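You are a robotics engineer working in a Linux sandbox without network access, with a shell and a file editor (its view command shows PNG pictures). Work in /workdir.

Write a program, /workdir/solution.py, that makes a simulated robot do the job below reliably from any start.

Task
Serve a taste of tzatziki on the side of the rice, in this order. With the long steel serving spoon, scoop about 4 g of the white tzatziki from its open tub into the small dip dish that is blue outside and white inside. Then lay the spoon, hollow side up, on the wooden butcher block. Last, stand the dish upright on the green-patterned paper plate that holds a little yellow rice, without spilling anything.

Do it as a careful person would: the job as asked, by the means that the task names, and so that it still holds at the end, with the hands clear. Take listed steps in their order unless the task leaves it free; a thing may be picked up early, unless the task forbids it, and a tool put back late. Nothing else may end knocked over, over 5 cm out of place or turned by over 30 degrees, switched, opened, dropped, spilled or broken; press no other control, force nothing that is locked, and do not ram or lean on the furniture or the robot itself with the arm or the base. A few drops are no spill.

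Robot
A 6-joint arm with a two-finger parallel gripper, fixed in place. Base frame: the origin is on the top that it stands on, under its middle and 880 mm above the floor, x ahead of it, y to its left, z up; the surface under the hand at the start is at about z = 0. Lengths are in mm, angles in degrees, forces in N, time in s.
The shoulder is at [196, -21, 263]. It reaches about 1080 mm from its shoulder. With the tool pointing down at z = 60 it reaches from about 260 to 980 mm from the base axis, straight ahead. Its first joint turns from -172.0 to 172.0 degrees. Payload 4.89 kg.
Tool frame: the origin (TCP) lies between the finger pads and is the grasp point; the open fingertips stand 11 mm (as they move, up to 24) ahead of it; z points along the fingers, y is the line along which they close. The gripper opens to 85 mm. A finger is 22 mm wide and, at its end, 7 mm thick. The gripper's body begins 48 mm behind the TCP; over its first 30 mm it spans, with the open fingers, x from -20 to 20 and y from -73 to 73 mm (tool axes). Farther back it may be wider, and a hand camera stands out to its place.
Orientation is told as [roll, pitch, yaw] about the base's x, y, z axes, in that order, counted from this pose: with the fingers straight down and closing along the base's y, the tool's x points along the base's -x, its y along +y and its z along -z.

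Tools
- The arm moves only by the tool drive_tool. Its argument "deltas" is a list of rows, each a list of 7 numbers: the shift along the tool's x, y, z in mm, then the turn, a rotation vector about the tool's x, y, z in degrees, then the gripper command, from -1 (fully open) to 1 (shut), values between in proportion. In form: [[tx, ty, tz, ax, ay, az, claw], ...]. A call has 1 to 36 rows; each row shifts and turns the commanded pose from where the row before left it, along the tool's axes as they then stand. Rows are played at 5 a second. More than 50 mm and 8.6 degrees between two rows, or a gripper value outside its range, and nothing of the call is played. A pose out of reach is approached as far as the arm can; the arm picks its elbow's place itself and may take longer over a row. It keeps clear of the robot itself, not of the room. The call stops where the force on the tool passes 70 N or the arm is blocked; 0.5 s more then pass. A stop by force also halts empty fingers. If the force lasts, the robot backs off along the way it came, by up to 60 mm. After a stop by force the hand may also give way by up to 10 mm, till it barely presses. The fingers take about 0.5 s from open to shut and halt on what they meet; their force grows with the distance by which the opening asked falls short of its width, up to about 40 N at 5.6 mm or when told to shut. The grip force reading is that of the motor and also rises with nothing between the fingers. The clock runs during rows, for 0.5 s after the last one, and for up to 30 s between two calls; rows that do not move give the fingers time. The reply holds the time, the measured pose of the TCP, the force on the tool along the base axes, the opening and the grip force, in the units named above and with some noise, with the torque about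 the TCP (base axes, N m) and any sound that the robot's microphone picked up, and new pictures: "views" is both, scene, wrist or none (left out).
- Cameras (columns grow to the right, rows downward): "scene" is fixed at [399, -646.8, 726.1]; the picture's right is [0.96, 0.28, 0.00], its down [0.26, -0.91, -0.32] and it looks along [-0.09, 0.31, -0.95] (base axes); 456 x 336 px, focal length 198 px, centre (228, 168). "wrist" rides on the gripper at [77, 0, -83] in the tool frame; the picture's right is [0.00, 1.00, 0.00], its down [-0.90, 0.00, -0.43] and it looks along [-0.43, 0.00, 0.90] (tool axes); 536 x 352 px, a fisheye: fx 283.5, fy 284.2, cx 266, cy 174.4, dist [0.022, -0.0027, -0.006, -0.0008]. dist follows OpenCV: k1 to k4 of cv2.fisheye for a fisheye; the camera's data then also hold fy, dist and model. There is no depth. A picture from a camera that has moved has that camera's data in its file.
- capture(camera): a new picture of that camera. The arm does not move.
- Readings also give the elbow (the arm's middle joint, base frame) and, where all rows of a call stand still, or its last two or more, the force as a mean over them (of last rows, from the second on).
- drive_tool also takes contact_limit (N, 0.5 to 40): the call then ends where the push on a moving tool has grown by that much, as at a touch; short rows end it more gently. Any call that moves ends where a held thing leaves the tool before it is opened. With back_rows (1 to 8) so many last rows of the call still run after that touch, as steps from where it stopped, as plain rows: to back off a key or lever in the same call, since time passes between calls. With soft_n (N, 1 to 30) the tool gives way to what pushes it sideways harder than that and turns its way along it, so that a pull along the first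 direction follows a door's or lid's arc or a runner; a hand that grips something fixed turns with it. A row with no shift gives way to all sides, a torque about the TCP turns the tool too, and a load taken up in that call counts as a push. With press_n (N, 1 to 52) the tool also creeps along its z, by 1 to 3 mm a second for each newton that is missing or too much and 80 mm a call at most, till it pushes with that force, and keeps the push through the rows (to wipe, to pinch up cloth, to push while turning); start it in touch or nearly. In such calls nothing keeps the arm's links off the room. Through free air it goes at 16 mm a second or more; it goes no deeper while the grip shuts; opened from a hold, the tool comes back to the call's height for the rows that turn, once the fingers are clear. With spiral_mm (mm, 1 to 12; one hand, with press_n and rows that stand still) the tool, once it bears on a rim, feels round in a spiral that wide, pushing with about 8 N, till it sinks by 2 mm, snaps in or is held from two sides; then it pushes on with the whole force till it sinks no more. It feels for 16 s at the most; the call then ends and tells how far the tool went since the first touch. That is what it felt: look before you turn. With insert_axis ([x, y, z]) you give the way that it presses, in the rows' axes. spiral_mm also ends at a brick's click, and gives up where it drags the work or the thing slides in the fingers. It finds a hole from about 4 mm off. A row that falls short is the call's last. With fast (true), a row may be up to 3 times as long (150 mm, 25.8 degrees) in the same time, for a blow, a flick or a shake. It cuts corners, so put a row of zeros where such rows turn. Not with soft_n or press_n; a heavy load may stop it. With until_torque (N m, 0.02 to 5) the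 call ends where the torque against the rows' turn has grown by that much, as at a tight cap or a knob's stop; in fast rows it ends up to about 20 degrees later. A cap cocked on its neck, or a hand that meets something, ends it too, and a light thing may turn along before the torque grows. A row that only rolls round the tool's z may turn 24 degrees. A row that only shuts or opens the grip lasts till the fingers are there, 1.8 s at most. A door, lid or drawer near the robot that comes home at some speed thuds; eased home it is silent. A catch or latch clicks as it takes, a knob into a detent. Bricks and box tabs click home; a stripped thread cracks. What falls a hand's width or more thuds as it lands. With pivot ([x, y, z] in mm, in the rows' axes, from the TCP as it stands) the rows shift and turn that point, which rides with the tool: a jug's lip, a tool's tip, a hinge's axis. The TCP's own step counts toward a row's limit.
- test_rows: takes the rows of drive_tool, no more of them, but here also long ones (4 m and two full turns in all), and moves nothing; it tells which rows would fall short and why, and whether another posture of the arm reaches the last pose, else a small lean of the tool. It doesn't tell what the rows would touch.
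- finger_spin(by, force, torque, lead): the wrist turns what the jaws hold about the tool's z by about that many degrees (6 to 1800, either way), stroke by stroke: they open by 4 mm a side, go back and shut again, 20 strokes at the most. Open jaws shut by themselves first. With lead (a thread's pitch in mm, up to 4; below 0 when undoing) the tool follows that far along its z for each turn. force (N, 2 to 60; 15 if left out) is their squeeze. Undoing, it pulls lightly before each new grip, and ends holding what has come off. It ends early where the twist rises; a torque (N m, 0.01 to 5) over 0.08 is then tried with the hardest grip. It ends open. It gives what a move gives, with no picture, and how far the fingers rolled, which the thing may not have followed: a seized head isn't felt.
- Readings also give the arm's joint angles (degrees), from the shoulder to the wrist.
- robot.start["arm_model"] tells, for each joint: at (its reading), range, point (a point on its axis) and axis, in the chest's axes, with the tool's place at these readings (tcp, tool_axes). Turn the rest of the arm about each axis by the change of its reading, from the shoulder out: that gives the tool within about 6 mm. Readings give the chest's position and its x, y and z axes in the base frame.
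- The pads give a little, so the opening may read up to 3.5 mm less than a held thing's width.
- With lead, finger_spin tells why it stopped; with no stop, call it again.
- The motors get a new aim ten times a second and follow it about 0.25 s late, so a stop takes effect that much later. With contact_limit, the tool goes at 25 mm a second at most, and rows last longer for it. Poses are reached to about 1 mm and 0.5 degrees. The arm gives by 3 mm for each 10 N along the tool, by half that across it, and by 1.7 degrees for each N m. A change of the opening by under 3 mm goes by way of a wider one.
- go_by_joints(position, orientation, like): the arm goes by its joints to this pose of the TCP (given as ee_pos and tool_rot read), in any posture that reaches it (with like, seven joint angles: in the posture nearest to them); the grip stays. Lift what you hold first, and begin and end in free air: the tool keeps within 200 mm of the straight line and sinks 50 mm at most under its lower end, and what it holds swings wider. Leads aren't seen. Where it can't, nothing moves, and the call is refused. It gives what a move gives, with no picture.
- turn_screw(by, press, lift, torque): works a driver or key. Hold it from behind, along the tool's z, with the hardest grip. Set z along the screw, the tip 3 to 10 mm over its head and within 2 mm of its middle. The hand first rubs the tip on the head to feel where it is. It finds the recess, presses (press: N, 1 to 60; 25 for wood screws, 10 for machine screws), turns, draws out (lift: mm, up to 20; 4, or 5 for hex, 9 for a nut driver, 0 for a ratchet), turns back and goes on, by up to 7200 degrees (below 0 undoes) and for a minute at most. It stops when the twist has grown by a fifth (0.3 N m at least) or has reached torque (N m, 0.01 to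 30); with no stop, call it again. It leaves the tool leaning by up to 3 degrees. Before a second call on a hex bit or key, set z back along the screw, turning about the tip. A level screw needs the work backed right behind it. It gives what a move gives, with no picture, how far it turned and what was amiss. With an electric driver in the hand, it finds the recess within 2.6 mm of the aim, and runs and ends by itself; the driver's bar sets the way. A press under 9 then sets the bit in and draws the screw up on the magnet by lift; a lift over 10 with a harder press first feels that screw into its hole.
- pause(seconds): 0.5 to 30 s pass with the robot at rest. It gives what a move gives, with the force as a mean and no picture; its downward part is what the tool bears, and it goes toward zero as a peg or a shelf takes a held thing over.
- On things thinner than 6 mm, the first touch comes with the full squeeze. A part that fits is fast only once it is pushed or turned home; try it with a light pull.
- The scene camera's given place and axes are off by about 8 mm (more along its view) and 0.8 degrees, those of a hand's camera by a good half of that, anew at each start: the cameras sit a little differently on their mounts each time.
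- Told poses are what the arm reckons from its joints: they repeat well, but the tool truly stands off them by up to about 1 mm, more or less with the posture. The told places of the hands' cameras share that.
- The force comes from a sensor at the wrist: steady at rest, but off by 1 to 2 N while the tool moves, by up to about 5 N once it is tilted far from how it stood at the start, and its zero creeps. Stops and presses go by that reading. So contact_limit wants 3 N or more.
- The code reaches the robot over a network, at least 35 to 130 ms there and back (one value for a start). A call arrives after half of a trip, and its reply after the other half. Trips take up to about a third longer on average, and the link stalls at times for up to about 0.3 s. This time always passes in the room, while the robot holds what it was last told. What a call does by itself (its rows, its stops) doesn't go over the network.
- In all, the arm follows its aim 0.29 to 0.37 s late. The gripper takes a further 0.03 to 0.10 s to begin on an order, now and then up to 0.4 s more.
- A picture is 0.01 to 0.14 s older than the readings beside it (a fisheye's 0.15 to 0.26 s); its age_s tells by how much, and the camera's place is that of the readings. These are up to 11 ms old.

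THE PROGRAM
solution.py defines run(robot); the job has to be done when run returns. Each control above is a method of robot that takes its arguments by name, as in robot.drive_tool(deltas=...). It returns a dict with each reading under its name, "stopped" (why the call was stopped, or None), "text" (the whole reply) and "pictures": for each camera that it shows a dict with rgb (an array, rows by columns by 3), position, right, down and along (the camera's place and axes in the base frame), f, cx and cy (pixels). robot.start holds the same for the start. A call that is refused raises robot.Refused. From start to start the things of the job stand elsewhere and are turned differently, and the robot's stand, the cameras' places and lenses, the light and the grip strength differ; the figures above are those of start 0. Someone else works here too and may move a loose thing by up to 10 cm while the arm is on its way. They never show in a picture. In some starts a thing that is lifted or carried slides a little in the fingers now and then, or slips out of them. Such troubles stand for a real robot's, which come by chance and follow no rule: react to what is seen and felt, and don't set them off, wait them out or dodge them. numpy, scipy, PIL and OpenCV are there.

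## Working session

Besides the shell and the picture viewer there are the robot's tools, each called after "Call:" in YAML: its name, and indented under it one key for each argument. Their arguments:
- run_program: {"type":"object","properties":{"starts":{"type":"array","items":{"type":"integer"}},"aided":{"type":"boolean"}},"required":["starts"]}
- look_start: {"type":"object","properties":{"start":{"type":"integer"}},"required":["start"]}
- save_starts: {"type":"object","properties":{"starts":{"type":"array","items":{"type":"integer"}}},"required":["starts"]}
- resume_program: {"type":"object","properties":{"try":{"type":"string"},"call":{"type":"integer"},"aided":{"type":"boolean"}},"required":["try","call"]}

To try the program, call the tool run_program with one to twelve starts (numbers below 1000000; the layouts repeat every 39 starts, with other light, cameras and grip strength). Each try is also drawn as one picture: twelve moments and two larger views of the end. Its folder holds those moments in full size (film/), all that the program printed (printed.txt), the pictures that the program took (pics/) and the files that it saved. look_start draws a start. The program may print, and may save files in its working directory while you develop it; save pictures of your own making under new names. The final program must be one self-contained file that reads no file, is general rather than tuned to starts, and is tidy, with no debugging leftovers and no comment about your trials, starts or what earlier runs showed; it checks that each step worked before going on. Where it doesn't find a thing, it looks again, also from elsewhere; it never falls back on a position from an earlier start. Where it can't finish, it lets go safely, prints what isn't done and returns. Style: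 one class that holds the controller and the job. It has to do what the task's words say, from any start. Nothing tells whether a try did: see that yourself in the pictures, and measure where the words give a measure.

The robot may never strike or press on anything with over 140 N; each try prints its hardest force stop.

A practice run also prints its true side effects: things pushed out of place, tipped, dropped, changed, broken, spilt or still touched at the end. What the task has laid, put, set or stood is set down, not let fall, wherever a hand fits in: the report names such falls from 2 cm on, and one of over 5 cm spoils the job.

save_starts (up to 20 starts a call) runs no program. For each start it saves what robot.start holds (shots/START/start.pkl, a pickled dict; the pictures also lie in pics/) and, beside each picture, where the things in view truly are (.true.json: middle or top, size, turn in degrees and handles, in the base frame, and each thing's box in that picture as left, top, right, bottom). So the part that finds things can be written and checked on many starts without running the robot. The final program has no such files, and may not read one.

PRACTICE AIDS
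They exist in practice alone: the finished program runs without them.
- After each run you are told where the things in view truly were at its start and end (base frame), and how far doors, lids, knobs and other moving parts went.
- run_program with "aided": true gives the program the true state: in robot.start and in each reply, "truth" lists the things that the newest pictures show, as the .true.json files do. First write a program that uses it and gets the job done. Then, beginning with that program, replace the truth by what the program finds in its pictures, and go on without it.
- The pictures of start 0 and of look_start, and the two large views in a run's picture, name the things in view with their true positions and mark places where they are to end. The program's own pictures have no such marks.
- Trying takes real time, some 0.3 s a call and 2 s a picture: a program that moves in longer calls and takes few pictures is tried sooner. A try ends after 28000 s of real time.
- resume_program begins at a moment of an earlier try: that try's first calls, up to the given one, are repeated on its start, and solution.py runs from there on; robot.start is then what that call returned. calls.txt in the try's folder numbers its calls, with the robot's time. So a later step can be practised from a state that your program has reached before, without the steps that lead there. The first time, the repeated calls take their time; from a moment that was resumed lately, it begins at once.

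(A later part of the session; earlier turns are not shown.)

```bash
cd /workdir; wc -l src/*.py dev/*.py; cat src/00_head.py src/10_move.py
```

```text
  169 src/00_head.py
  180 src/10_move.py
  131 src/20_see.py
  142 src/30_find.py
  131 src/40_plan.py
  252 src/50_job.py
   87 dev/base.py
   35 dev/cam.py
   29 dev/collect.py
   16 dev/e1.py
   21 dev/e2.py
   13 dev/e3.py
   14 dev/e4.py
   22 dev/kin.py
   17 dev/mont.py
   17 dev/off.py
   12 dev/show.py
   35 dev/trace.py
 1323 total
"""Serve a taste of tzatziki: spoon it into the dip dish, lay the spoon on the block, stand the dish by the rice.

Lengths are in mm and angles in degrees. A pose is a 4 x 4 matrix in the base frame, and most
helpers take whole arrays of poses, so that many ways of doing a step are weighed at once.
"""
import cv2
import numpy as np
from scipy import ndimage, optimize
from scipy.spatial.transform import Rotation, Slerp

X, Y, Z = np.eye(3)

# The arm, and the joint ranges in which it keeps clear of itself and of its stand.
SHOULDER = np.array([60.0, 0.0, 263.0])
UPPER_ARM, FOREARM, WRIST_SIDE, WRIST_DROP, HAND_LENGTH = 425.0, 392.2, 133.6, 100.0, 242.0
JOINT_LOW = np.array([-104, -30, 8, -60, 22, -173])
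JOINT_HIGH = np.array([135, 105, 151, 265, 158, 173])
STAND_HALF, STAND_TOP, COLUMN_RADIUS = np.array([160, 140]), 80.0, 100.0
DOWN = np.diag([-1.0, 1.0, -1.0, 1.0])
CAMERA = np.array([77.0, 0.0, -83.0])
FINGER_REACH, FINGER_HALF_WIDTH = 24.0, 11.0
OPEN, SHUT = -1.0, 1.0

# Balls (x, y, z, radius) that cover the hand, in the tool frame.
HAND = np.array([[0, -24, -22, 15], [0, 24, -22, 15], [0, -32, -55, 22], [0, 32, -55, 22], [0, 0, -105, 44],
                 [0, 0, -160, 46], [0, 0, -242, 62], [82, -18, -98, 26], [82, 18, -98, 26], [55, 0, -130, 25]], float)

# The spoon lies along x, hollow side up, with the origin on the table under its middle.
SPOON_TIP = np.array([134.0, 0.0, 17.5])
BOWL_MIDDLE = np.array([93.5, 0.0, 17.5])
BOWL_HALF_LENGTH, BOWL_HALF_WIDTH = 40.5, 28.5
HANDLE_X = np.array([-134, -128, -120, -80, -60, -38, 0, 30, 52])
HANDLE_Z = np.array([1.5, 1.5, 1.5, 5, 7.5, 10, 17, 21, 19])
HANDLE_HALF_WIDTH = np.array([3, 7, 8.5, 7.3, 6.5, 5.7, 4.5, 4.2, 5])
SPOON = np.array([[-128, 0, 2, 8], [-95, 0, 4, 8], [-60, 0, 8, 8], [25, 0, 21, 6], [75, 0, 16, 16], [112, 0, 16, 16]], float)

# Radius and height of the rims of the round things, and the height of the block.
RIMS = {"tub": (55.0, 67.0), "dish": (42.0, 30.0), "plate": (128.0, 86.0)}
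DISH, DISH_FLARE = np.array([[0.0, 0.0, 36.0, 42.0]]), 25.0
BLOCK_TOP, LADEN_TOP = 60.0, 160.0

# Scooping: the spoon's pitch in the tub and on the way, and how far past the tub's middle its tip goes in.
DIP_PITCH, CARRY_PITCH, DIP_AHEAD = 37.0, 15.0, 25.0

# The map of the surroundings: square cells, and levels of the same size above each.
MAP_CELL, MAP_SHAPE, MAP_LEVELS = 10.0, (160, 240), 32
MAP_CELLS = np.dstack([*(MAP_CELL * np.indices(MAP_SHAPE)), np.zeros(MAP_SHAPE)]) - [250, 1200, 0]


def shift(offset):
    """Pose that moves by an offset."""
    offset = np.asarray(offset, float)
    pose = np.tile(np.eye(4), offset.shape[:-1] + (1, 1))
    pose[..., :3, 3] = offset
    return pose


def turn(axis, degrees):
    """Pose that turns about a unit axis through the origin."""
    vector = np.radians(degrees)[..., None] * np.asarray(axis, float)
    pose = np.tile(np.eye(4), vector.shape[:-1] + (1, 1))
    pose[..., :3, :3] = Rotation.from_rotvec(vector.reshape(-1, 3)).as_matrix().reshape(vector.shape[:-1] + (3, 3))
    return pose


def heading(degrees):
    """Level unit vector."""
    angle = np.radians(degrees)
    return np.stack([np.cos(angle), np.sin(angle), 0 * angle], -1)


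def bearing(vector):
    """Direction of a vector as seen from above."""
    return np.degrees(np.arctan2(vector[..., 1], vector[..., 0]))


def wrap(degrees):
    return (degrees + 180) % 360 - 180


def length(vector):
    return np.linalg.norm(vector, axis=-1)


def place(poses, points):
    """Every point carried by every pose."""
    return points @ np.swapaxes(poses[..., :3, :3], -1, -2) + poses[..., None, :3, 3]


def combinations(*choices):
    """All combinations of the choices, as one flat array for each."""
    return [grid.ravel().astype(float) for grid in np.meshgrid(*choices, indexing="ij")]


def joints(poses):
    """Joint angles for tool poses, with the elbow up; NaN where they are out of reach."""
    x, z = poses[..., :3, 0], poses[..., :3, 2]
    wrist = poses[..., :3, 3] - HAND_LENGTH * z - SHOULDER
    with np.errstate(invalid="ignore", divide="ignore"):
        base = np.radians(bearing(wrist)) - np.arcsin(WRIST_SIDE / length(wrist[..., :2]))
        ahead = heading(np.degrees(base))
        sway = np.arccos((z * np.cross(Z, ahead)).sum(-1))
        lean = np.arctan2(-(z * ahead).sum(-1), -z[..., 2])
        out = (wrist * ahead).sum(-1) - WRIST_DROP * np.cos(lean)
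        up = wrist[..., 2] + WRIST_DROP * np.sin(lean)
        elbow = np.arccos((out ** 2 + up ** 2 - UPPER_ARM ** 2 - FOREARM ** 2) / (2 * UPPER_ARM * FOREARM))
    shoulder = np.arctan2(out, up) - np.arctan2(FOREARM * np.sin(elbow), UPPER_ARM + FOREARM * np.cos(elbow))
    zero = np.sin(lean)[..., None] * Z - np.cos(lean)[..., None] * ahead
    roll = np.arctan2((x * np.cross(z, zero)).sum(-1), (x * zero).sum(-1))
    return np.degrees(np.stack([base, shoulder, elbow, shoulder + elbow - lean, sway, roll], -1))


def slack(poses):
    """Degrees left to the nearest joint limit along each run of poses; below zero it can't be followed."""
    q = joints(poses)
    left = np.minimum(q - JOINT_LOW, JOINT_HIGH - q).min(-1)
    left = np.minimum(left, np.maximum(q[..., 1] + 13, 15 - q[..., 0]))
    left = np.nan_to_num(left, nan=-90.0).min(-1)
    return np.where((np.abs(np.diff(q[..., 5], axis=-1)) > 180).any(-1), -90.0, left)


def project(shot, points):
    """Pixel (column, row) of points in a picture of the fisheye camera."""
    local = (points - shot["pose"][:3, 3]) @ shot["pose"][:3, :3]
    off_axis = np.maximum(np.hypot(local[..., 0], local[..., 1]), 1e-6)
    angle = np.minimum(np.arctan2(off_axis, local[..., 2]), 1.35)
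    radius = angle * np.polyval([*shot["dist"][::-1], 1.0], angle ** 2) / off_axis
    return local[..., :2] * radius[..., None] * shot["focal"] + shot["centre"]


def unproject(shot, pixels, height):
    """Points at the given height that show at these pixels."""
    flat = (np.asarray(pixels, float) - shot["centre"]) / shot["focal"]
    radius = np.maximum(length(flat), 1e-9)
    angle = radius
    for _ in range(6):
        angle = radius / np.polyval([*shot["dist"][::-1], 1.0], angle ** 2)
    rays = np.concatenate([flat * (np.sin(angle) / radius)[..., None], np.cos(angle)[..., None]], -1)
    rays, eye = rays @ shot["pose"][:3, :3].T, shot["pose"][:3, 3]
    return eye + rays * ((height - eye[2]) / rays[..., 2])[..., None]


def sample(image, pixels):
    """Values of an image at a two-dimensional array of pixels; zero outside it."""
    return cv2.remap(image, pixels.astype(np.float32), None, cv2.INTER_LINEAR)


def plane(middle, half, cell, height):
    """Square grid of points about a middle; its first index runs along x and its second along y."""
    steps = np.arange(-round(half / cell), round(half / cell) + 1) * cell
    x, y = np.meshgrid(middle[0] + steps, middle[1] + steps, indexing="ij")
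    return np.stack([x, y, np.full_like(x, height)], -1)


class TzatzikiServer:
    """Drives the arm, finds the things with the wrist camera and does the job."""

    def __init__(self, robot):
        self.robot = robot
        self.reading = robot.start
        self.claw = OPEN
        self.held = None
        self.grasp = np.eye(4)
        self.camera_fix = np.eye(4)
        self.shots = []
        self.room = np.full(MAP_SHAPE + (MAP_LEVELS,), 200.0)
        self.where = {}
        self.spoon = None

    # ---------------------------------------------------------------- moving

    @property
    def pose(self):
        pose = shift(self.reading["ee_pos"])
        pose[:3, :3] = Rotation.from_euler("xyz", self.reading["tool_rot"], degrees=True).as_matrix()
        return pose @ DOWN

    def rows(self, poses, speed, spin):
        """Rows that lead through the poses at an even pace, in mm and degrees a second."""
        poses = np.concatenate([self.pose[None], np.reshape(poses, (-1, 4, 4))])
        turns = Rotation.from_matrix(poses[:, :3, :3])
        seconds = np.maximum(length(np.diff(poses[:, :3, 3], axis=0)) / speed,
                             np.degrees((turns[:-1].inv() * turns[1:]).magnitude()) / spin)
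        times = np.concatenate([[0], np.cumsum(seconds + 1e-6)])
        ticks = np.linspace(0, times[-1], int(np.ceil(times[-1] * 5)) + 1)
        points = np.stack([np.interp(ticks, times, poses[:, axis, 3]) for axis in range(3)], -1)
        turns = Slerp(times, turns)(ticks)
        moves = turns[:-1].inv().apply(np.diff(points, axis=0))
        twists = (turns[:-1].inv() * turns[1:]).as_rotvec(degrees=True)
        return np.column_stack([moves, twists, np.full(len(moves), self.claw)]).tolist()

    def follow(self, poses, speed=200, spin=40, touch=None):
        """Move through the poses. With touch (N), stop at such a push and tell whether it came."""
        rows = self.rows(poses, speed, spin) + [[0.0] * 6 + [self.claw]]
        options = {"contact_limit": touch} if touch else {}
        for part in np.array_split(rows, -(-len(rows) // 36)):
            self.reading = self.robot.drive_tool(deltas=part.tolist(), views="none", **options)
            self.check_hold()
            if "out of reach" in self.reading["text"]:
                raise RuntimeError("the arm fell short of a pose")
            if self.reading["stopped"]:
                if touch:
                    return True
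                raise RuntimeError("the arm was stopped: " + self.reading["stopped"])
        return False

    def wait(self, seconds):
        self.reading = self.robot.pause(seconds=seconds)
        self.check_hold()

    def set_claw(self, claw):
        self.claw = claw
        self.reading = self.robot.drive_tool(deltas=[[0.0] * 6 + [claw]] * 3, views="none")

    def check_hold(self):
        if self.held and self.reading["width"] < 0.6:
            name, self.held = self.held, None
            raise RuntimeError(f"the {name} slipped out of the fingers")

    def allowed(self, poses):
        """Whether the robot itself agrees that it can follow the poses from where it stands."""
        rows = self.rows(poses, 1000, 150)
        try:
            return "short" not in self.robot.test_rows(deltas=rows)["text"]
        except self.robot.Refused:
            return True

    def clearance(self, poses, balls):
        """Least gap between the mapped things and balls that ride on each run of poses."""
        cells = np.moveaxis((place(poses, balls[:, :3]) - MAP_CELLS[0, 0]) / MAP_CELL - Z / 2, -1, 0)
        above = np.maximum(cells[2] - MAP_LEVELS + 1, 0) * MAP_CELL
        gaps = ndimage.map_coordinates(self.room, cells, order=1, mode="nearest") + above - balls[:, 3]
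        return gaps.min((-1, -2))

    @staticmethod
    def carried(grasp, balls):
        """Balls that cover the hand and a thing held in this grasp, in the tool frame."""
        return np.vstack([HAND, np.column_stack([place(np.linalg.inv(grasp), balls[:, :3]), balls[:, 3]])])

    def body(self):
        """Balls that cover the hand as it is now."""
        if self.held:
            return self.carried(self.grasp, SPOON if self.held == "spoon" else DISH)
        return np.vstack([HAND, [[0, -40, 5, 14], [0, 40, 5, 14]]])

    @staticmethod
    def routes(start, goal):
        """Ways round the base from one pose to another that keep the tool's tilt, and the detour of each."""
        share = np.linspace(0, 1, 25)
        bump = np.minimum(1, 5 * np.minimum(share, 1 - share))
        lift, pull = combinations([0, 30, 60, 100, 160, 240], [0, 50, 120, 250, -80, -180])
        first, last = joints(start), joints(goal)
        expected = np.nan_to_num((last[0] - last[5]) - (first[0] - first[5]))
        change = Rotation.from_matrix(goal[:3, :3] @ start[:3, :3].T).as_quat()
        yaw = expected + wrap(np.degrees(2 * np.arctan2(change[2], change[3])) - expected)
        ends = Rotation.from_matrix([start[:3, :3], (turn(Z, -yaw) @ goal)[:3, :3]])
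        attitude = np.tile(np.eye(4), (len(share), 1, 1))
        attitude[:, :3, :3] = Slerp([0, 1], ends)(share).as_matrix()
        a, b = start[:3, 3] - SHOULDER, goal[:3, 3] - SHOULDER
        angle = bearing(a) + share * (bearing(b) - bearing(a))
        radius = length(a[:2]) + share * (length(b[:2]) - length(a[:2])) - pull[:, None] * np.sin(np.pi * share)
        height = a[2] + share * (b[2] - a[2]) + lift[:, None] * bump
        points = SHOULDER + radius[..., None] * heading(angle) + height[..., None] * Z
        return shift(points) @ turn(Z, yaw * share) @ attitude, lift + 0.7 * np.abs(pull)

    def route(self, run):
        """The best way through free air to the start of a run that the arm can then follow, if there is one."""
        routes, detour = self.routes(self.pose, run[0])
        left = slack(routes[:, 1:])
        gap = self.clearance(routes[:, 2:-2], self.body())
        cost = detour + 12 * np.maximum(0, 30 - gap) + 10 * np.maximum(0, 4 - left)
        cost[left < min(-1, slack(routes[0, :1]))] = np.inf
        for best in np.argsort(cost)[:4]:
            if np.isfinite(cost[best]) and self.allowed(np.concatenate([routes[best, 1:], run])):
                return routes[best, 1:]
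        return None

    def strain(self, runs, balls):
        """Cost of each run of tool poses for coming near joint limits or things; infinite out of reach."""
        left = slack(runs)
        cost = 3 * np.maximum(0, 14 - left) + 3 * np.maximum(0, 25 - self.clearance(runs, balls))
        return np.where(left < 0, np.inf, cost)

    def approach(self, runs, cost, speed=200, spin=40):
        """Go to the start of the cheapest run that can be reached and followed, and tell which it is."""
        cost = cost + 0.06 * np.nan_to_num(np.abs(joints(runs[:, 0]) - joints(self.pose))).max(-1)
        order = [best for best in np.argsort(cost)[:25] if np.isfinite(cost[best])]
        for best in order:
            way = self.route(runs[best])
            if way is not None:
                self.follow(way, speed, spin)
                return best
        if self.held or not order:
            raise RuntimeError("there is no way to the next pose")
        self.go_by_joints(runs[order[0], 0])
        return order[0]

    def go_by_joints(self, goal):
        orientation = Rotation.from_matrix((goal @ DOWN)[:3, :3]).as_euler("xyz", degrees=True)
        self.reading = self.robot.go_by_joints(position=goal[:3, 3].tolist(), orientation=orientation.tolist(),
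                                               like=np.insert(joints(goal), 2, 0.0).tolist())

    def rise(self, height):
        """Lift the hand, drawing it toward the base where the arm would not reach otherwise."""
        inward = -heading(bearing(self.pose[:3, 3] - SHOULDER))
        goals = shift(height * Z + np.array([0, 10, 25, 50, 90, -20, -50])[:, None] * inward) @ self.pose
        self.follow(goals[np.argmax(np.minimum(slack(goals[:, None]), 0))], 80)

    # ---------------------------------------------------------------- taking pictures

    def shoot(self):
        """Take a wrist picture with the arm at rest."""
        picture = self.robot.capture(camera="wrist")["pictures"]["wrist"]
        told = shift(picture["position"])
        axes = np.column_stack([picture["right"], picture["down"], picture["along"]])
        told[:3, :3] = Rotation.from_matrix(axes).as_matrix()
        return {"rgb": np.asarray(picture["rgb"], np.float32), "told": told, "pose": told @ self.camera_fix,
                "focal": np.array([picture["f"], picture["fy"]]), "centre": np.array([picture["cx"], picture["cy"]]),
                "dist": np.array(picture["dist"]), "width": self.reading["width"]}

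    def look_from_above(self, angle, radius, lean=0):
        """Add a wide picture from high over the table."""
        goal = shift(SHOULDER * [1, 1, 0] + radius * heading(angle) + 410 * Z) @ turn(Z, angle) @ turn(Y, lean) @ DOWN
        if slack(goal[None]) > 0:
            self.approach(goal[None, None], np.zeros(1), 240)
            self.shots.append(self.shoot())

    def look_at(self, target, distance, earlier=(), yaw=None):
        """A close picture of a point, from as steeply above as is handy and from another side than the earlier ones."""
        if self.held == "spoon":
            yaws, leans, sides = combinations(np.arange(0, 360, 15), [5, 20], [-0.42, 0.42])
            attitudes = turn(Z, yaws) @ turn(Y, leans) @ self.grasp
            sights = np.column_stack([-0.2 + 0 * sides, sides, 1 + 0 * sides])
        else:
            yaws, leans, sides = combinations(np.arange(0, 360, 15), [0, 15, 30, 45], np.arange(0, 360, 45))
            attitudes = turn(heading(sides), leans) @ turn(Z, yaws) @ DOWN
            sights = np.array([[-0.27, 0, 1]])
        attitudes[:, :3, 3] = 0
        poses = shift(target) @ attitudes @ shift(-distance * sights / length(sights)[:, None] - CAMERA)
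        eyes = place(poses, CAMERA[None])[:, 0]
        cost = self.strain(poses[:, None], self.body() + [0, 0, 0, 15]) + 0.3 * leans
        cost += np.degrees(np.arccos(np.clip((eyes[:, 2] - target[2]) / distance, -1, 1)))
        if yaw is not None:
            cost += np.abs(wrap(yaws - yaw))
        for shot in earlier:
            cost += 120 * np.maximum(0, 0.55 - length(eyes - shot["pose"][:3, 3]) / distance)
        self.approach(poses[:, None], cost)
        return self.shoot()
```

```bash
cd /workdir; cat src/20_see.py src/30_find.py
```

```text
    # ---------------------------------------------------------------- seeing: surroundings

    @staticmethod
    def brightness(shot, blur=0.7):
        return np.log(cv2.GaussianBlur(shot["rgb"].mean(-1), (0, 0), blur) + 12)

    @staticmethod
    def in_sight(shot):
        """Mask of the picture without the fingers."""
        rows, columns = np.indices(shot["rgb"].shape[:2])
        aside = np.abs(columns - shot["centre"][0])
        gap = 2.3 * shot["width"] / 2 - 22
        top = 218 - 0.25 * (85 - shot["width"])
        return ((rows < top + 1.2 * np.maximum(0, aside - gap - 75)) | ((aside < gap) & (rows < 325))).astype(np.float32)

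    @staticmethod
    def wood(shot):
        """Mask of the block's orange brown."""
        red, green, blue = np.moveaxis(cv2.GaussianBlur(shot["rgb"], (0, 0), 1.0), -1, 0)
        mask = ((red > 1.3 * green) & (green > 1.35 * blue) & (red > 2.3 * blue) & (red > 30)).astype(np.uint8)
        mask = cv2.morphologyEx(mask, cv2.MORPH_CLOSE, np.ones((3, 3), np.uint8))
        return cv2.morphologyEx(mask, cv2.MORPH_OPEN, np.ones((9, 9), np.uint8)).astype(np.float32)

    def bare(self, shot):
        """Mask of the wide, smooth, grey stretches: bare table or floor."""
        colour = np.log(cv2.GaussianBlur(shot["rgb"], (0, 0), 1.3) + 12)
        steep = np.hypot(cv2.Sobel(colour, -1, 1, 0), cv2.Sobel(colour, -1, 0, 1)).max(-1) / 8
        smooth = (steep < 0.024) & (np.ptp(colour, axis=-1) < 0.35) & (self.in_sight(shot) > 0)
        labels, _ = ndimage.label(ndimage.binary_opening(smooth, iterations=3))
        areas = np.bincount(labels.ravel())
        levels = np.bincount(labels.ravel(), colour.mean(-1).ravel()) / np.maximum(areas, 1)
        areas[0] = 0
        wide = (areas > 2500) & (levels < levels[areas.argmax()] + 0.4)
        return ndimage.binary_dilation(wide[labels], iterations=2).astype(np.float32)

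    def map_block(self):
        """Mark the map's cells that lie within the block, and those in which its top lies bare."""
        cells = MAP_CELLS + BLOCK_TOP * Z
        seen, wooden = 0, 0
        for shot in self.shots:
            pixels, sight = project(shot, cells), self.in_sight(shot)
            weight = ((shot["pose"][2, 3] - BLOCK_TOP) / length(cells - shot["pose"][:3, 3])) ** 6
            seen = seen + weight * sample(sight, pixels)
            wooden = wooden + weight * sample(self.wood(shot) * sight, pixels)
        wooden = ndimage.binary_opening((wooden > 0.6 * seen) & (seen > 0.03), iterations=2)
        labels, _ = ndimage.label(wooden)
        areas = np.bincount(labels.ravel()) * MAP_CELL ** 2
        areas[0] = 0
        if areas.max() < 200 ** 2:
            return False
        self.free_wood = labels == areas.argmax()
        near = length(cells - cells[self.free_wood].mean(0)) < 560
        outline = cv2.boxPoints(cv2.minAreaRect(np.argwhere((areas[labels] > 60 ** 2) & near)[:, ::-1].astype(np.float32)))
        self.block = cv2.fillPoly(np.zeros(MAP_SHAPE, np.uint8), [outline.round().astype(np.int32)], 1) > 0
        self.wooden = wooden
        return True

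    def map_heights(self):
        """Carve away the space through which a picture shows table or block; what is left stands in the way."""
        levels = np.arange(0.5, MAP_LEVELS) * MAP_CELL
        cells = (MAP_CELLS[:, :, None] + levels[:, None] * Z).reshape(MAP_SHAPE[0], -1, 3)
        seen, empty = np.zeros(cells.shape[:2]), np.zeros(cells.shape[:2], bool)
        for shot in self.shots:
            pixels, sight = project(shot, cells), self.in_sight(shot)
            seen += sample(sight, pixels)
            empty |= sample(self.bare(shot), pixels) > 0.9
            empty |= (sample(self.wood(shot) * sight, pixels) > 0.9) & (cells[..., 2] > BLOCK_TOP)
        solid = (~empty & (seen > np.where(cells[..., 2] < 40, 0.9, 1.9))).reshape(MAP_SHAPE + (MAP_LEVELS,))
        heights = np.logical_and.accumulate(solid, axis=2).sum(2) * MAP_CELL
        laden = ndimage.binary_opening(self.block & ~self.wooden, iterations=3)
        heights = np.where(ndimage.binary_dilation(self.block, iterations=6), np.minimum(heights, LADEN_TOP), heights)
        heights[self.block] = np.where(laden, np.maximum(heights, BLOCK_TOP + 45), BLOCK_TOP)[self.block]
        heights[(np.abs(MAP_CELLS[..., :2]) <= STAND_HALF).all(-1)] = STAND_TOP
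        heights[length(MAP_CELLS[..., :2] - SHOULDER[:2]) < COLUMN_RADIUS] = MAP_LEVELS * MAP_CELL
        self.heights = heights

    def map_room(self, without=None):
        """Work out how far each point of the map is from the things, but for the one that is being handled."""
        self.relief = self.heights.copy()
        for name, (radius, top) in RIMS.items():
            if name in self.where and name != without:
                self.relief[length(MAP_CELLS[..., :2] - self.where[name][:2]) < radius + 2] = top
        solid = self.relief[..., None] > np.arange(0.5, MAP_LEVELS) * MAP_CELL
        self.room = ndimage.distance_transform_edt(~solid, sampling=MAP_CELL) - MAP_CELL / 2

    def erase(self, points, radius):
        """Take a thing that has been found out of the carved map."""
        near = (length(MAP_CELLS[..., None, :2] - points[:, :2]) < radius).any(-1)
        self.heights[near] = np.where(self.block, BLOCK_TOP, 0.0)[near]

    def match_wood(self, first, second, middle):
        """Pairs of pixels that show the same bit of the block's grain in two pictures."""
        grid = plane(middle, 150, 1.0, BLOCK_TOP)
        views = [sample(self.brightness(shot), project(shot, grid)) for shot in (first, second)]
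        both = np.minimum(*[sample(self.wood(shot) * self.in_sight(shot), project(shot, grid)) for shot in (first, second)])
        pairs = []
        for i, j in zip(*(c.astype(int) for c in combinations(range(40, 265, 22), range(40, 265, 22)))):
            if both[i - 32:i + 33, j - 32:j + 33].mean() < 0.97:
                continue
            likeness = cv2.matchTemplate(views[1][i - 38:i + 39, j - 38:j + 39], views[0][i - 20:i + 21, j - 20:j + 21],
                                         cv2.TM_CCOEFF_NORMED)
            likeness = cv2.resize(likeness, None, fx=5, fy=5, interpolation=cv2.INTER_CUBIC)
            peak = np.array(np.unravel_index(likeness.argmax(), likeness.shape))
            if likeness.max() > 0.75:
                pairs.append([project(first, grid[i, j]), project(second, grid[i, j] + [*((peak - 2) / 5 - 18), 0])])
        return np.reshape(pairs, (-1, 2, 2))

    def fit_camera(self, shots, middle):
        """Correct the camera's place on the hand so that all pictures agree on the block's grain."""
        matches = [(a, b, self.match_wood(a, b, middle)) for k, a in enumerate(shots) for b in shots[k + 1:] + self.shots]

        def correction(values):
            pose = shift(values[:3])
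            pose[:3, :3] = Rotation.from_rotvec(values[3:6], degrees=True).as_matrix()
            return pose

        def misfit(values):
            fix, top = correction(values), BLOCK_TOP + values[6]
            gaps = [unproject({**a, "pose": a["told"] @ fix}, pairs[:, 0], top)
                    - unproject({**b, "pose": b["told"] @ fix}, pairs[:, 1], top) for a, b, pairs in matches]
            return np.concatenate([np.concatenate(gaps)[:, :2].ravel(), values / [3, 3, 3, 0.3, 0.3, 0.3, 0.1]])

        if sum(len(pairs) for _, _, pairs in matches) < 20:
            return False
        fit = optimize.least_squares(misfit, np.zeros(7), loss="soft_l1")
        self.camera_fix = correction(fit.x)
        self.dbg = fit
        for shot in self.shots + shots:
            shot["pose"] = shot["told"] @ self.camera_fix
        return True

    # ---------------------------------------------------------------- seeing: the things of the job

    def top_view(self, shot, grid):
        """Brightness of a picture laid on a level grid, and how well each point of it is seen."""
        pixels = project(shot, grid)
        steepness = (shot["pose"][2, 3] - grid[..., 2]) / length(grid - shot["pose"][:3, 3])
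        sight = sample(cv2.erode(self.in_sight(shot), np.ones((7, 7)), borderValue=0), pixels)
        return sample(self.brightness(shot), pixels), (sight * (steepness > 0.45) * steepness ** 3).astype(np.float32)

    def find_rim(self, name, shots, middle, reach, cell, skip=()):
        """Middle of the best ring of the thing's size that is bright within, and how clear it is (up to 1)."""
        radius, top = RIMS[name]
        grid = plane(middle, reach + radius, cell, top)
        spokes = plane([0, 0], radius + 3 * cell, cell, 0)
        ring = np.exp(-0.5 * ((length(spokes) - radius) / (0.7 * cell)) ** 2).astype(np.float32)
        ring /= ring.sum()
        outward = (spokes / np.maximum(length(spokes), 1)[..., None]).astype(np.float32)
        total, weight = 0, 0
        for shot in shots:
            view, sight = self.top_view(shot, grid)
            slopes = np.stack(np.gradient(view), -1)
            slopes *= (sight / (length(slopes) + 0.012 * cell))[..., None]
            total = total - sum(cv2.filter2D(slopes[..., k], -1, ring * outward[..., k], borderType=0) for k in (0, 1))
            weight = weight + cv2.filter2D(sight, -1, ring, borderType=0)
        score = total / (weight + 0.15) * (length(grid[..., :2] - middle[:2]) <= reach)
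        for spot in skip:
            score[length(grid[..., :2] - spot[:2]) < 25] = 0
        best = np.unravel_index(score.argmax(), score.shape)
        return grid[best] * [1, 1, 0], score[best]

    def fit_rim(self, name, shots, middle):
        """The ring's middle to a fraction of a pixel."""
        radius, top = RIMS[name]
        spokes, steps = heading(np.arange(0, 360, 4.0)), np.arange(-5, 5.1, 0.25)
        for _ in range(2):
            points, weights = [], []
            rays = middle + top * Z + spokes[:, None] * (radius + steps)[:, None]
            for shot in shots:
                view, sight = self.top_view(shot, rays)
                fall = -np.gradient(ndimage.gaussian_filter1d(view, 2, axis=1), axis=1)
                points.append(rays[np.arange(len(spokes)), fall.argmax(1), :2])
                weights.append((sight.min(1) > 0) * np.clip(fall.max(1) / 0.02, 0, 1))
            points, weights = np.concatenate(points), np.concatenate(weights)
            fit = optimize.least_squares(lambda c: weights * (length(points - c) - radius), middle[:2], loss="cauchy", f_scale=0.7)
            middle = np.append(fit.x, 0)
        self.dbg = np.median((length(points - fit.x) - radius)[weights > .5])
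        return middle

    def find_spoon(self, shots, middle, reach, cell, level=0.0, skip=()):
        """Pose in which the spoon's shape best covers a colourless thing that stands out, and how well (up to 1)."""
        grid = plane(middle, reach + 140, cell, level + 13)
        odd, steel, weight = 0, 0, 0.05
        for shot in shots:
            view, sight = self.top_view(shot, grid)
            pixels = project(shot, grid)
            tint = sample(np.ptp(np.log(cv2.GaussianBlur(shot["rgb"], (0, 0), 1.0) + 25), axis=-1), pixels)
            grey = np.clip((0.6 - tint) / 0.3, 0, 1)
            if level:
                unlike = grey
            else:
                ground = cv2.medianBlur((40 * view).astype(np.uint8), 2 * round(55 / cell) + 1) / 40
                unlike = np.maximum(np.clip((np.abs(view - ground) - 0.05) / 0.25, 0, 1), 1 - grey)
            odd, steel, weight = odd + sight * unlike, steel + sight * unlike * grey, weight + sight
        odd, steel = (odd / weight).astype(np.float32), (steel / weight).astype(np.float32)
        possible = length(grid[..., :2] - SHOULDER[:2]) < 1180
        for spot in skip:
            possible &= length(grid[..., :2] - spot[:2]) > 70

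        def mean(image, part):
            return cv2.filter2D(image, -1, (part / part.sum()).astype(np.float32), borderType=0)

        best = (None, -1.0)
        for yaw in np.arange(0, 360, cell):
            x, y, _ = np.moveaxis(plane([0, 0], 155, cell, 0) @ turn(Z, yaw)[:3, :3], -1, 0)
            out = np.hypot((x - BOWL_MIDDLE[0]) / BOWL_HALF_LENGTH, y / BOWL_HALF_WIDTH)
            aside = np.abs(y) - np.interp(x, HANDLE_X, HANDLE_HALF_WIDTH)
            bowl = mean(steel, out < 1) - mean(odd, (out > 1.2) & (out < 1.5) & (x > 65))
            handle = (mean(steel, (x > HANDLE_X[0]) & (x < HANDLE_X[-1]) & (aside < 0))
                      - mean(odd, (x > -152) & (x < 42) & (aside < 18) & ((aside > 6) | (x < -140))))
            score = possible * np.sqrt(np.maximum(bowl, 0) * np.maximum(handle, 0))
            spot = np.unravel_index(score.argmax(), score.shape)
            if score[spot] > best[1]:
                best = (shift([*grid[spot][:2], level]) @ turn(Z, yaw), score[spot])
        return best

    @staticmethod
    def spoon_outline():
        """Points on the spoon's edge, with the level directions that lead off it."""
        around = np.radians(np.arange(-160, 161, 5))
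        rim = np.column_stack([np.cos(around), np.sin(around), 0 * around])
        across = rim / [BOWL_HALF_LENGTH, BOWL_HALF_WIDTH, 1]
        points, normals = [BOWL_MIDDLE + rim * [BOWL_HALF_LENGTH, BOWL_HALF_WIDTH, 0]], [across / length(across)[:, None]]
        x = np.arange(-122, 46, 6.0)
        for side in (-1, 1):
            points.append(np.column_stack([x, side * np.interp(x, HANDLE_X, HANDLE_HALF_WIDTH), np.interp(x, HANDLE_X, HANDLE_Z)]))
            normals.append(np.tile(side * Y, (len(x), 1)))
        return np.concatenate(points), np.concatenate(normals)

    def edge_match(self, shots, poses, points, normals):
        """For each pose of the spoon, how much of its outline lies on edges in the pictures (up to 1)."""
        total, weight = 0, 1e-6
        for shot in shots:
            inside, outside = (project(shot, place(poses, points + step * normals)) for step in (-0.9, 0.9))
            image, sight = self.brightness(shot), sample(self.in_sight(shot), outside)
            step = np.abs(sample(image, inside) - sample(image, outside))
            total, weight = total + (sight * step / (step + 0.15)).sum(-1), weight + sight.sum(-1)
        return total / np.maximum(weight, 0.5 * len(points))

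    def fit_spoon(self, shots, pose):
        """Lay the spoon's outline on its edges in the pictures."""
        for span, count in ((7.0, 11), (1.4, 7)):
            x, y, yaw = combinations(*[np.linspace(-span, span, count)] * 3)
            poses = pose @ shift(np.column_stack([x, y, 0 * x])) @ turn(Z, yaw / 2.2)
            score = self.edge_match(shots, poses, *self.spoon_outline())
            pose = poses[score.argmax()]
        return pose, score.max()

    def refit_grasp(self, shot):
        """Correct how the spoon sits in the fingers, where it may have slid or tipped."""
        points, normals = self.spoon_outline()
        ahead = points[:, 0] > 20
        pinch = shift(self.grasp[:3, 3] + 12 * self.grasp[:3, 2])
        spoon, moved = self.pose @ np.linalg.inv(self.grasp), np.zeros(3)
        for span in ((12, 12, 1.5), (1.5, 1.2, 0.8)):
            changes = moved + np.column_stack(combinations(*(np.linspace(-s, s, n) for s, n in zip(span, (17, 33, 5)))))
            slips = pinch @ turn(Y, changes[:, 1]) @ turn(Z, changes[:, 2]) @ np.linalg.inv(pinch) @ shift(changes[:, :1] * X)
            score = self.edge_match([shot], spoon @ slips, points[ahead], normals[ahead])
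            best = np.argmax(score - 0.006 * length(changes))
            moved = changes[best]
        self.grasp = np.linalg.inv(slips[best]) @ self.grasp
        self.dbg = (moved, score[best])

    def find_rice(self, shots, plate):
        """Points of the plate's floor on which rice lies."""
        grid = plane(plate, 92, 2.0, BLOCK_TOP + 6)
        yellow, weight = 0, 1e-3
        for shot in shots:
            sight = self.top_view(shot, grid)[1]
            red, green, blue = np.moveaxis(sample(shot["rgb"], project(shot, grid)), -1, 0)
            yellow, weight = yellow + sight * (np.minimum(red, green) > 1.35 * blue + 8), weight + sight
        return grid[(yellow > 0.45 * weight) & (length(grid[..., :2] - plate[:2]) < 90)]
```

```bash
cd /workdir; cat src/40_plan.py
```

```text
    # ---------------------------------------------------------------- ways of doing each step

    @staticmethod
    def handle_grasps(along, lean, flip):
        """Tool poses in the spoon's frame that take the handle by its edges, the fingertips just off the ground."""
        sin, cos = np.sin(np.radians(lean)), np.cos(np.radians(lean))
        x = along - FINGER_REACH * sin + FINGER_HALF_WIDTH * cos * np.sign(sin)
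        z = 2.5 + FINGER_REACH * cos + FINGER_HALF_WIDTH * np.abs(sin)
        return shift(np.column_stack([x, 0 * x, z])) @ turn(Y, -lean) @ turn(Z, 180 + flip) @ DOWN

    @staticmethod
    def rim_grasps(points, outward, lean, overlap, flip):
        """Tool poses that pinch a flaring wall at points of its rim, leaning as the wall does."""
        attitudes = turn(Z, outward) @ turn(Y, lean) @ turn(Z, 90 + flip) @ DOWN
        return shift(points) @ attitudes @ shift((overlap - FINGER_REACH) * Z)

    @staticmethod
    def descents(poses, height=70):
        """Runs that come down on the poses, the last stretch along the fingers."""
        near = poses @ shift(-22 * Z)
        return np.stack([shift(height * Z) @ poses @ shift(-35 * Z), near, poses], -3)

    @staticmethod
    def scoop_runs(tub, headings, tip_height):
        """Poses of the spoon: over the tub, at its mouth, dipped, just out of the paste, and levelled."""
        ahead = np.array([0, 0, 0, 0, 5]) + DIP_AHEAD
        heights = [125, 75, tip_height, 55, 90]
        pitches = [CARRY_PITCH, DIP_PITCH, DIP_PITCH, DIP_PITCH, CARRY_PITCH]
        run = shift(np.column_stack([ahead, 0 * ahead, heights])) @ turn(Y, pitches) @ shift(-SPOON_TIP)
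        return shift(tub) @ turn(Z, headings)[..., None, :, :] @ run

    @staticmethod
    def pour_runs(dish, headings, sides):
        """Poses of the spoon from over the dish until it hangs in it, tipped toward a side (0 is over its tip)."""
        down = heading(sides) * [BOWL_HALF_LENGTH, BOWL_HALF_WIDTH, 0]
        lips = BOWL_MIDDLE + down / length(down)[..., None] * [BOWL_HALF_LENGTH, BOWL_HALF_WIDTH, 0]
        axes, back = heading(sides + 90), -3 * heading(sides)
        steps = [shift(12 * X + 120 * Z) @ turn(Y, CARRY_PITCH), shift(8 * X + 62 * Z) @ turn(Y, CARRY_PITCH + 8),
                 shift(40 * Z) @ turn(axes, 40), shift(back + 28 * Z) @ turn(axes, 60), shift(back + 22 * Z) @ turn(axes, 78)]
        return np.stack([shift(dish) @ turn(Z, headings) @ step @ shift(-lips) for step in steps], -3)

    def scoop_choices(self, grasp):
        headings = np.arange(0, 360, 5.0)
        runs = self.scoop_runs(self.where["tub"], headings, 25) @ grasp
        return headings, runs, self.strain(runs, self.carried(grasp, SPOON[:3]))

    def pour_choices(self, grasp):
        headings, sides = combinations(np.arange(0, 360, 10), [0, -20, 20, -35, 35, -50, 50, -62, 62])
        runs = self.pour_runs(self.where["dish"], headings, sides) @ grasp
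        return (headings, sides), runs, self.strain(runs, self.carried(grasp, SPOON[:3])) + 0.3 * np.abs(sides)

    @staticmethod
    def resting_places(free, level, stride):
        """Poses of the spoon on the free cells of the map, and how much room each leaves round it."""
        margins = ndimage.distance_transform_edt(free, sampling=MAP_CELL) - MAP_CELL / 2
        spots = MAP_CELLS[::stride, ::stride][margins[::stride, ::stride] > 30] + level * Z
        spoons = (shift(spots)[:, None] @ turn(Z, np.arange(0, 360, 15))).reshape(-1, 4, 4)
        cells = (place(spoons, SPOON[:, :3]) - MAP_CELLS[0, 0])[..., :2] / MAP_CELL
        margin = (ndimage.map_coordinates(margins, np.moveaxis(cells, -1, 0), order=1) - [8, 8, 8, 8, 26, 22]).min(-1)
        return spoons[margin > 8], margin[margin > 8]

    def lay_choices(self, grasp):
        spoons, margin = self.resting_places(self.free_wood, BLOCK_TOP, 3)
        runs = self.descents(spoons @ grasp)
        return spoons, runs, self.strain(runs, HAND[2:]) + np.maximum(0, 70 - margin)

    def working_grasps(self):
        """Grasps of the handle, and what it costs to scoop, pour and lay the spoon down with each."""
        along, lean = combinations([-10, -30], [45, 38, 30, 20, 10])
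        grasps = self.handle_grasps(along, lean, 0)
        cost = [sum(choices(grasp)[-1].min(initial=np.inf) for choices in (self.scoop_choices, self.pour_choices, self.lay_choices))
                for grasp in grasps]
        return grasps, np.array(cost) + (45 - lean) + 0.5 * np.abs(along + 10)

    def fetching_grasps(self):
        """Grasps that serve to move the spoon to a better place, how wide to open for each, and their cost."""
        along, lean, flip = combinations([-60, -35, -10, 15, 30], np.arange(-45, 46, 15), [0, 180])
        around, side = combinations([-100, -80, -55, 0, 55, 80, 100], [0, 180])
        rim = BOWL_MIDDLE + heading(around) * [BOWL_HALF_LENGTH, BOWL_HALF_WIDTH, 0]
        outward = bearing(heading(around) / [BOWL_HALF_LENGTH, BOWL_HALF_WIDTH, 1])
        grasps = np.concatenate([self.handle_grasps(along, lean, flip), self.rim_grasps(rim, outward, 42, 9, side)])
        widths = np.concatenate([np.full(len(along), 36.0), np.full(len(around), 12.0)])
        return grasps, widths, np.concatenate([0.3 * np.abs(along), 60 + 0.3 * np.abs(np.abs(around) - 90)])

    def table_cells(self, spoon):
        """Bare cells of the map that lie between things standing on the table, and so on the table too."""
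        corners = np.vstack([MAP_CELLS[self.block], place(spoon, SPOON[:, :3]), *self.where.values(), np.zeros(3)])
        hull = cv2.convexHull(((corners - MAP_CELLS[0, 0])[:, 1::-1] / MAP_CELL).round().astype(np.int32))
        table = ndimage.binary_dilation(cv2.fillPoly(np.zeros(MAP_SHAPE, np.uint8), [hull], 1), iterations=2)
        return table & ~ndimage.binary_opening(self.relief > 0, np.ones((2, 2)))

    def plan_fetch(self, spoon, working, working_cost):
        """Grasp, opening and new place for a spoon that can't be taken for scooping where it lies."""
        grasps, widths, cost = self.fetching_grasps()
        cost = cost + self.strain(self.descents(spoon @ grasps), HAND[2:])
        places, margin = self.resting_places(self.table_cells(spoon), 0.0, 3)
        gain = 0.1 * length(places[:, :3, 3] - spoon[:3, 3]) + np.maximum(0, 45 - margin)
        gain += 0.15 * np.abs(wrap(bearing(places[:, :3, 0]) - bearing(spoon[:3, 0])))
        near = np.argsort(gain)[:3000]
        places, gain = places[near], gain[near]
        gain += np.min([c + self.strain(self.descents(places @ g), HAND[2:] + [0, 0, 0, 10])
                        for g, c in zip(working, working_cost)], axis=0)
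        best = (np.inf,)
        for k in np.argsort(cost)[:20]:
            total = cost[k] + gain + self.strain(self.descents(places @ grasps[k]), HAND[2:])
            total += 0.1 * np.nan_to_num(np.abs(joints(places @ grasps[k]) - joints(spoon @ grasps[k]))).max(-1)
            if total.min(initial=np.inf) < best[0]:
                best = (total.min(), grasps[k], widths[k], places[total.argmin()])
        if len(best) == 1:
            raise RuntimeError("the spoon lies out of reach")
        return best[1:]

    def dish_grasps(self):
        outward, flip = combinations(np.arange(0, 360, 10), [0, 180])
        radius, top = RIMS["dish"]
        return self.rim_grasps((radius - 1.5) * heading(outward) + top * Z, outward, DISH_FLARE, 14, flip)

    def stand_choices(self, grasp, rice):
        """Ways to stand the dish on the plate's floor, well beside the rice and with the fingers clear of both."""
        plate = self.where["plate"]
        offset, direction, yaw = combinations([22, 30, 38], np.arange(0, 360, 15), np.arange(0, 360, 15))
        spots = plate + offset[:, None] * heading(direction) + (BLOCK_TOP + 2) * Z
        poses = shift(spots) @ turn(Z, yaw) @ grasp
        runs = self.descents(poses, 60)
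        fingers = place(poses, np.array([[0, -16, 20], [0, 16, 20]]))
        cost = self.strain(runs, HAND[2:])
        cost += 4 * np.maximum(0, 52 - length(spots[:, None, :2] - rice[:, :2]).min(-1, initial=99))
        cost += 2 * np.maximum(0, 20 - length(fingers[..., None, :2] - rice[:, :2]).min((-1, -2), initial=99))
        cost += 2 * np.maximum(0, length(fingers[..., :2] - plate[:2]).max(-1) - 72)
        return spots, runs, cost
```

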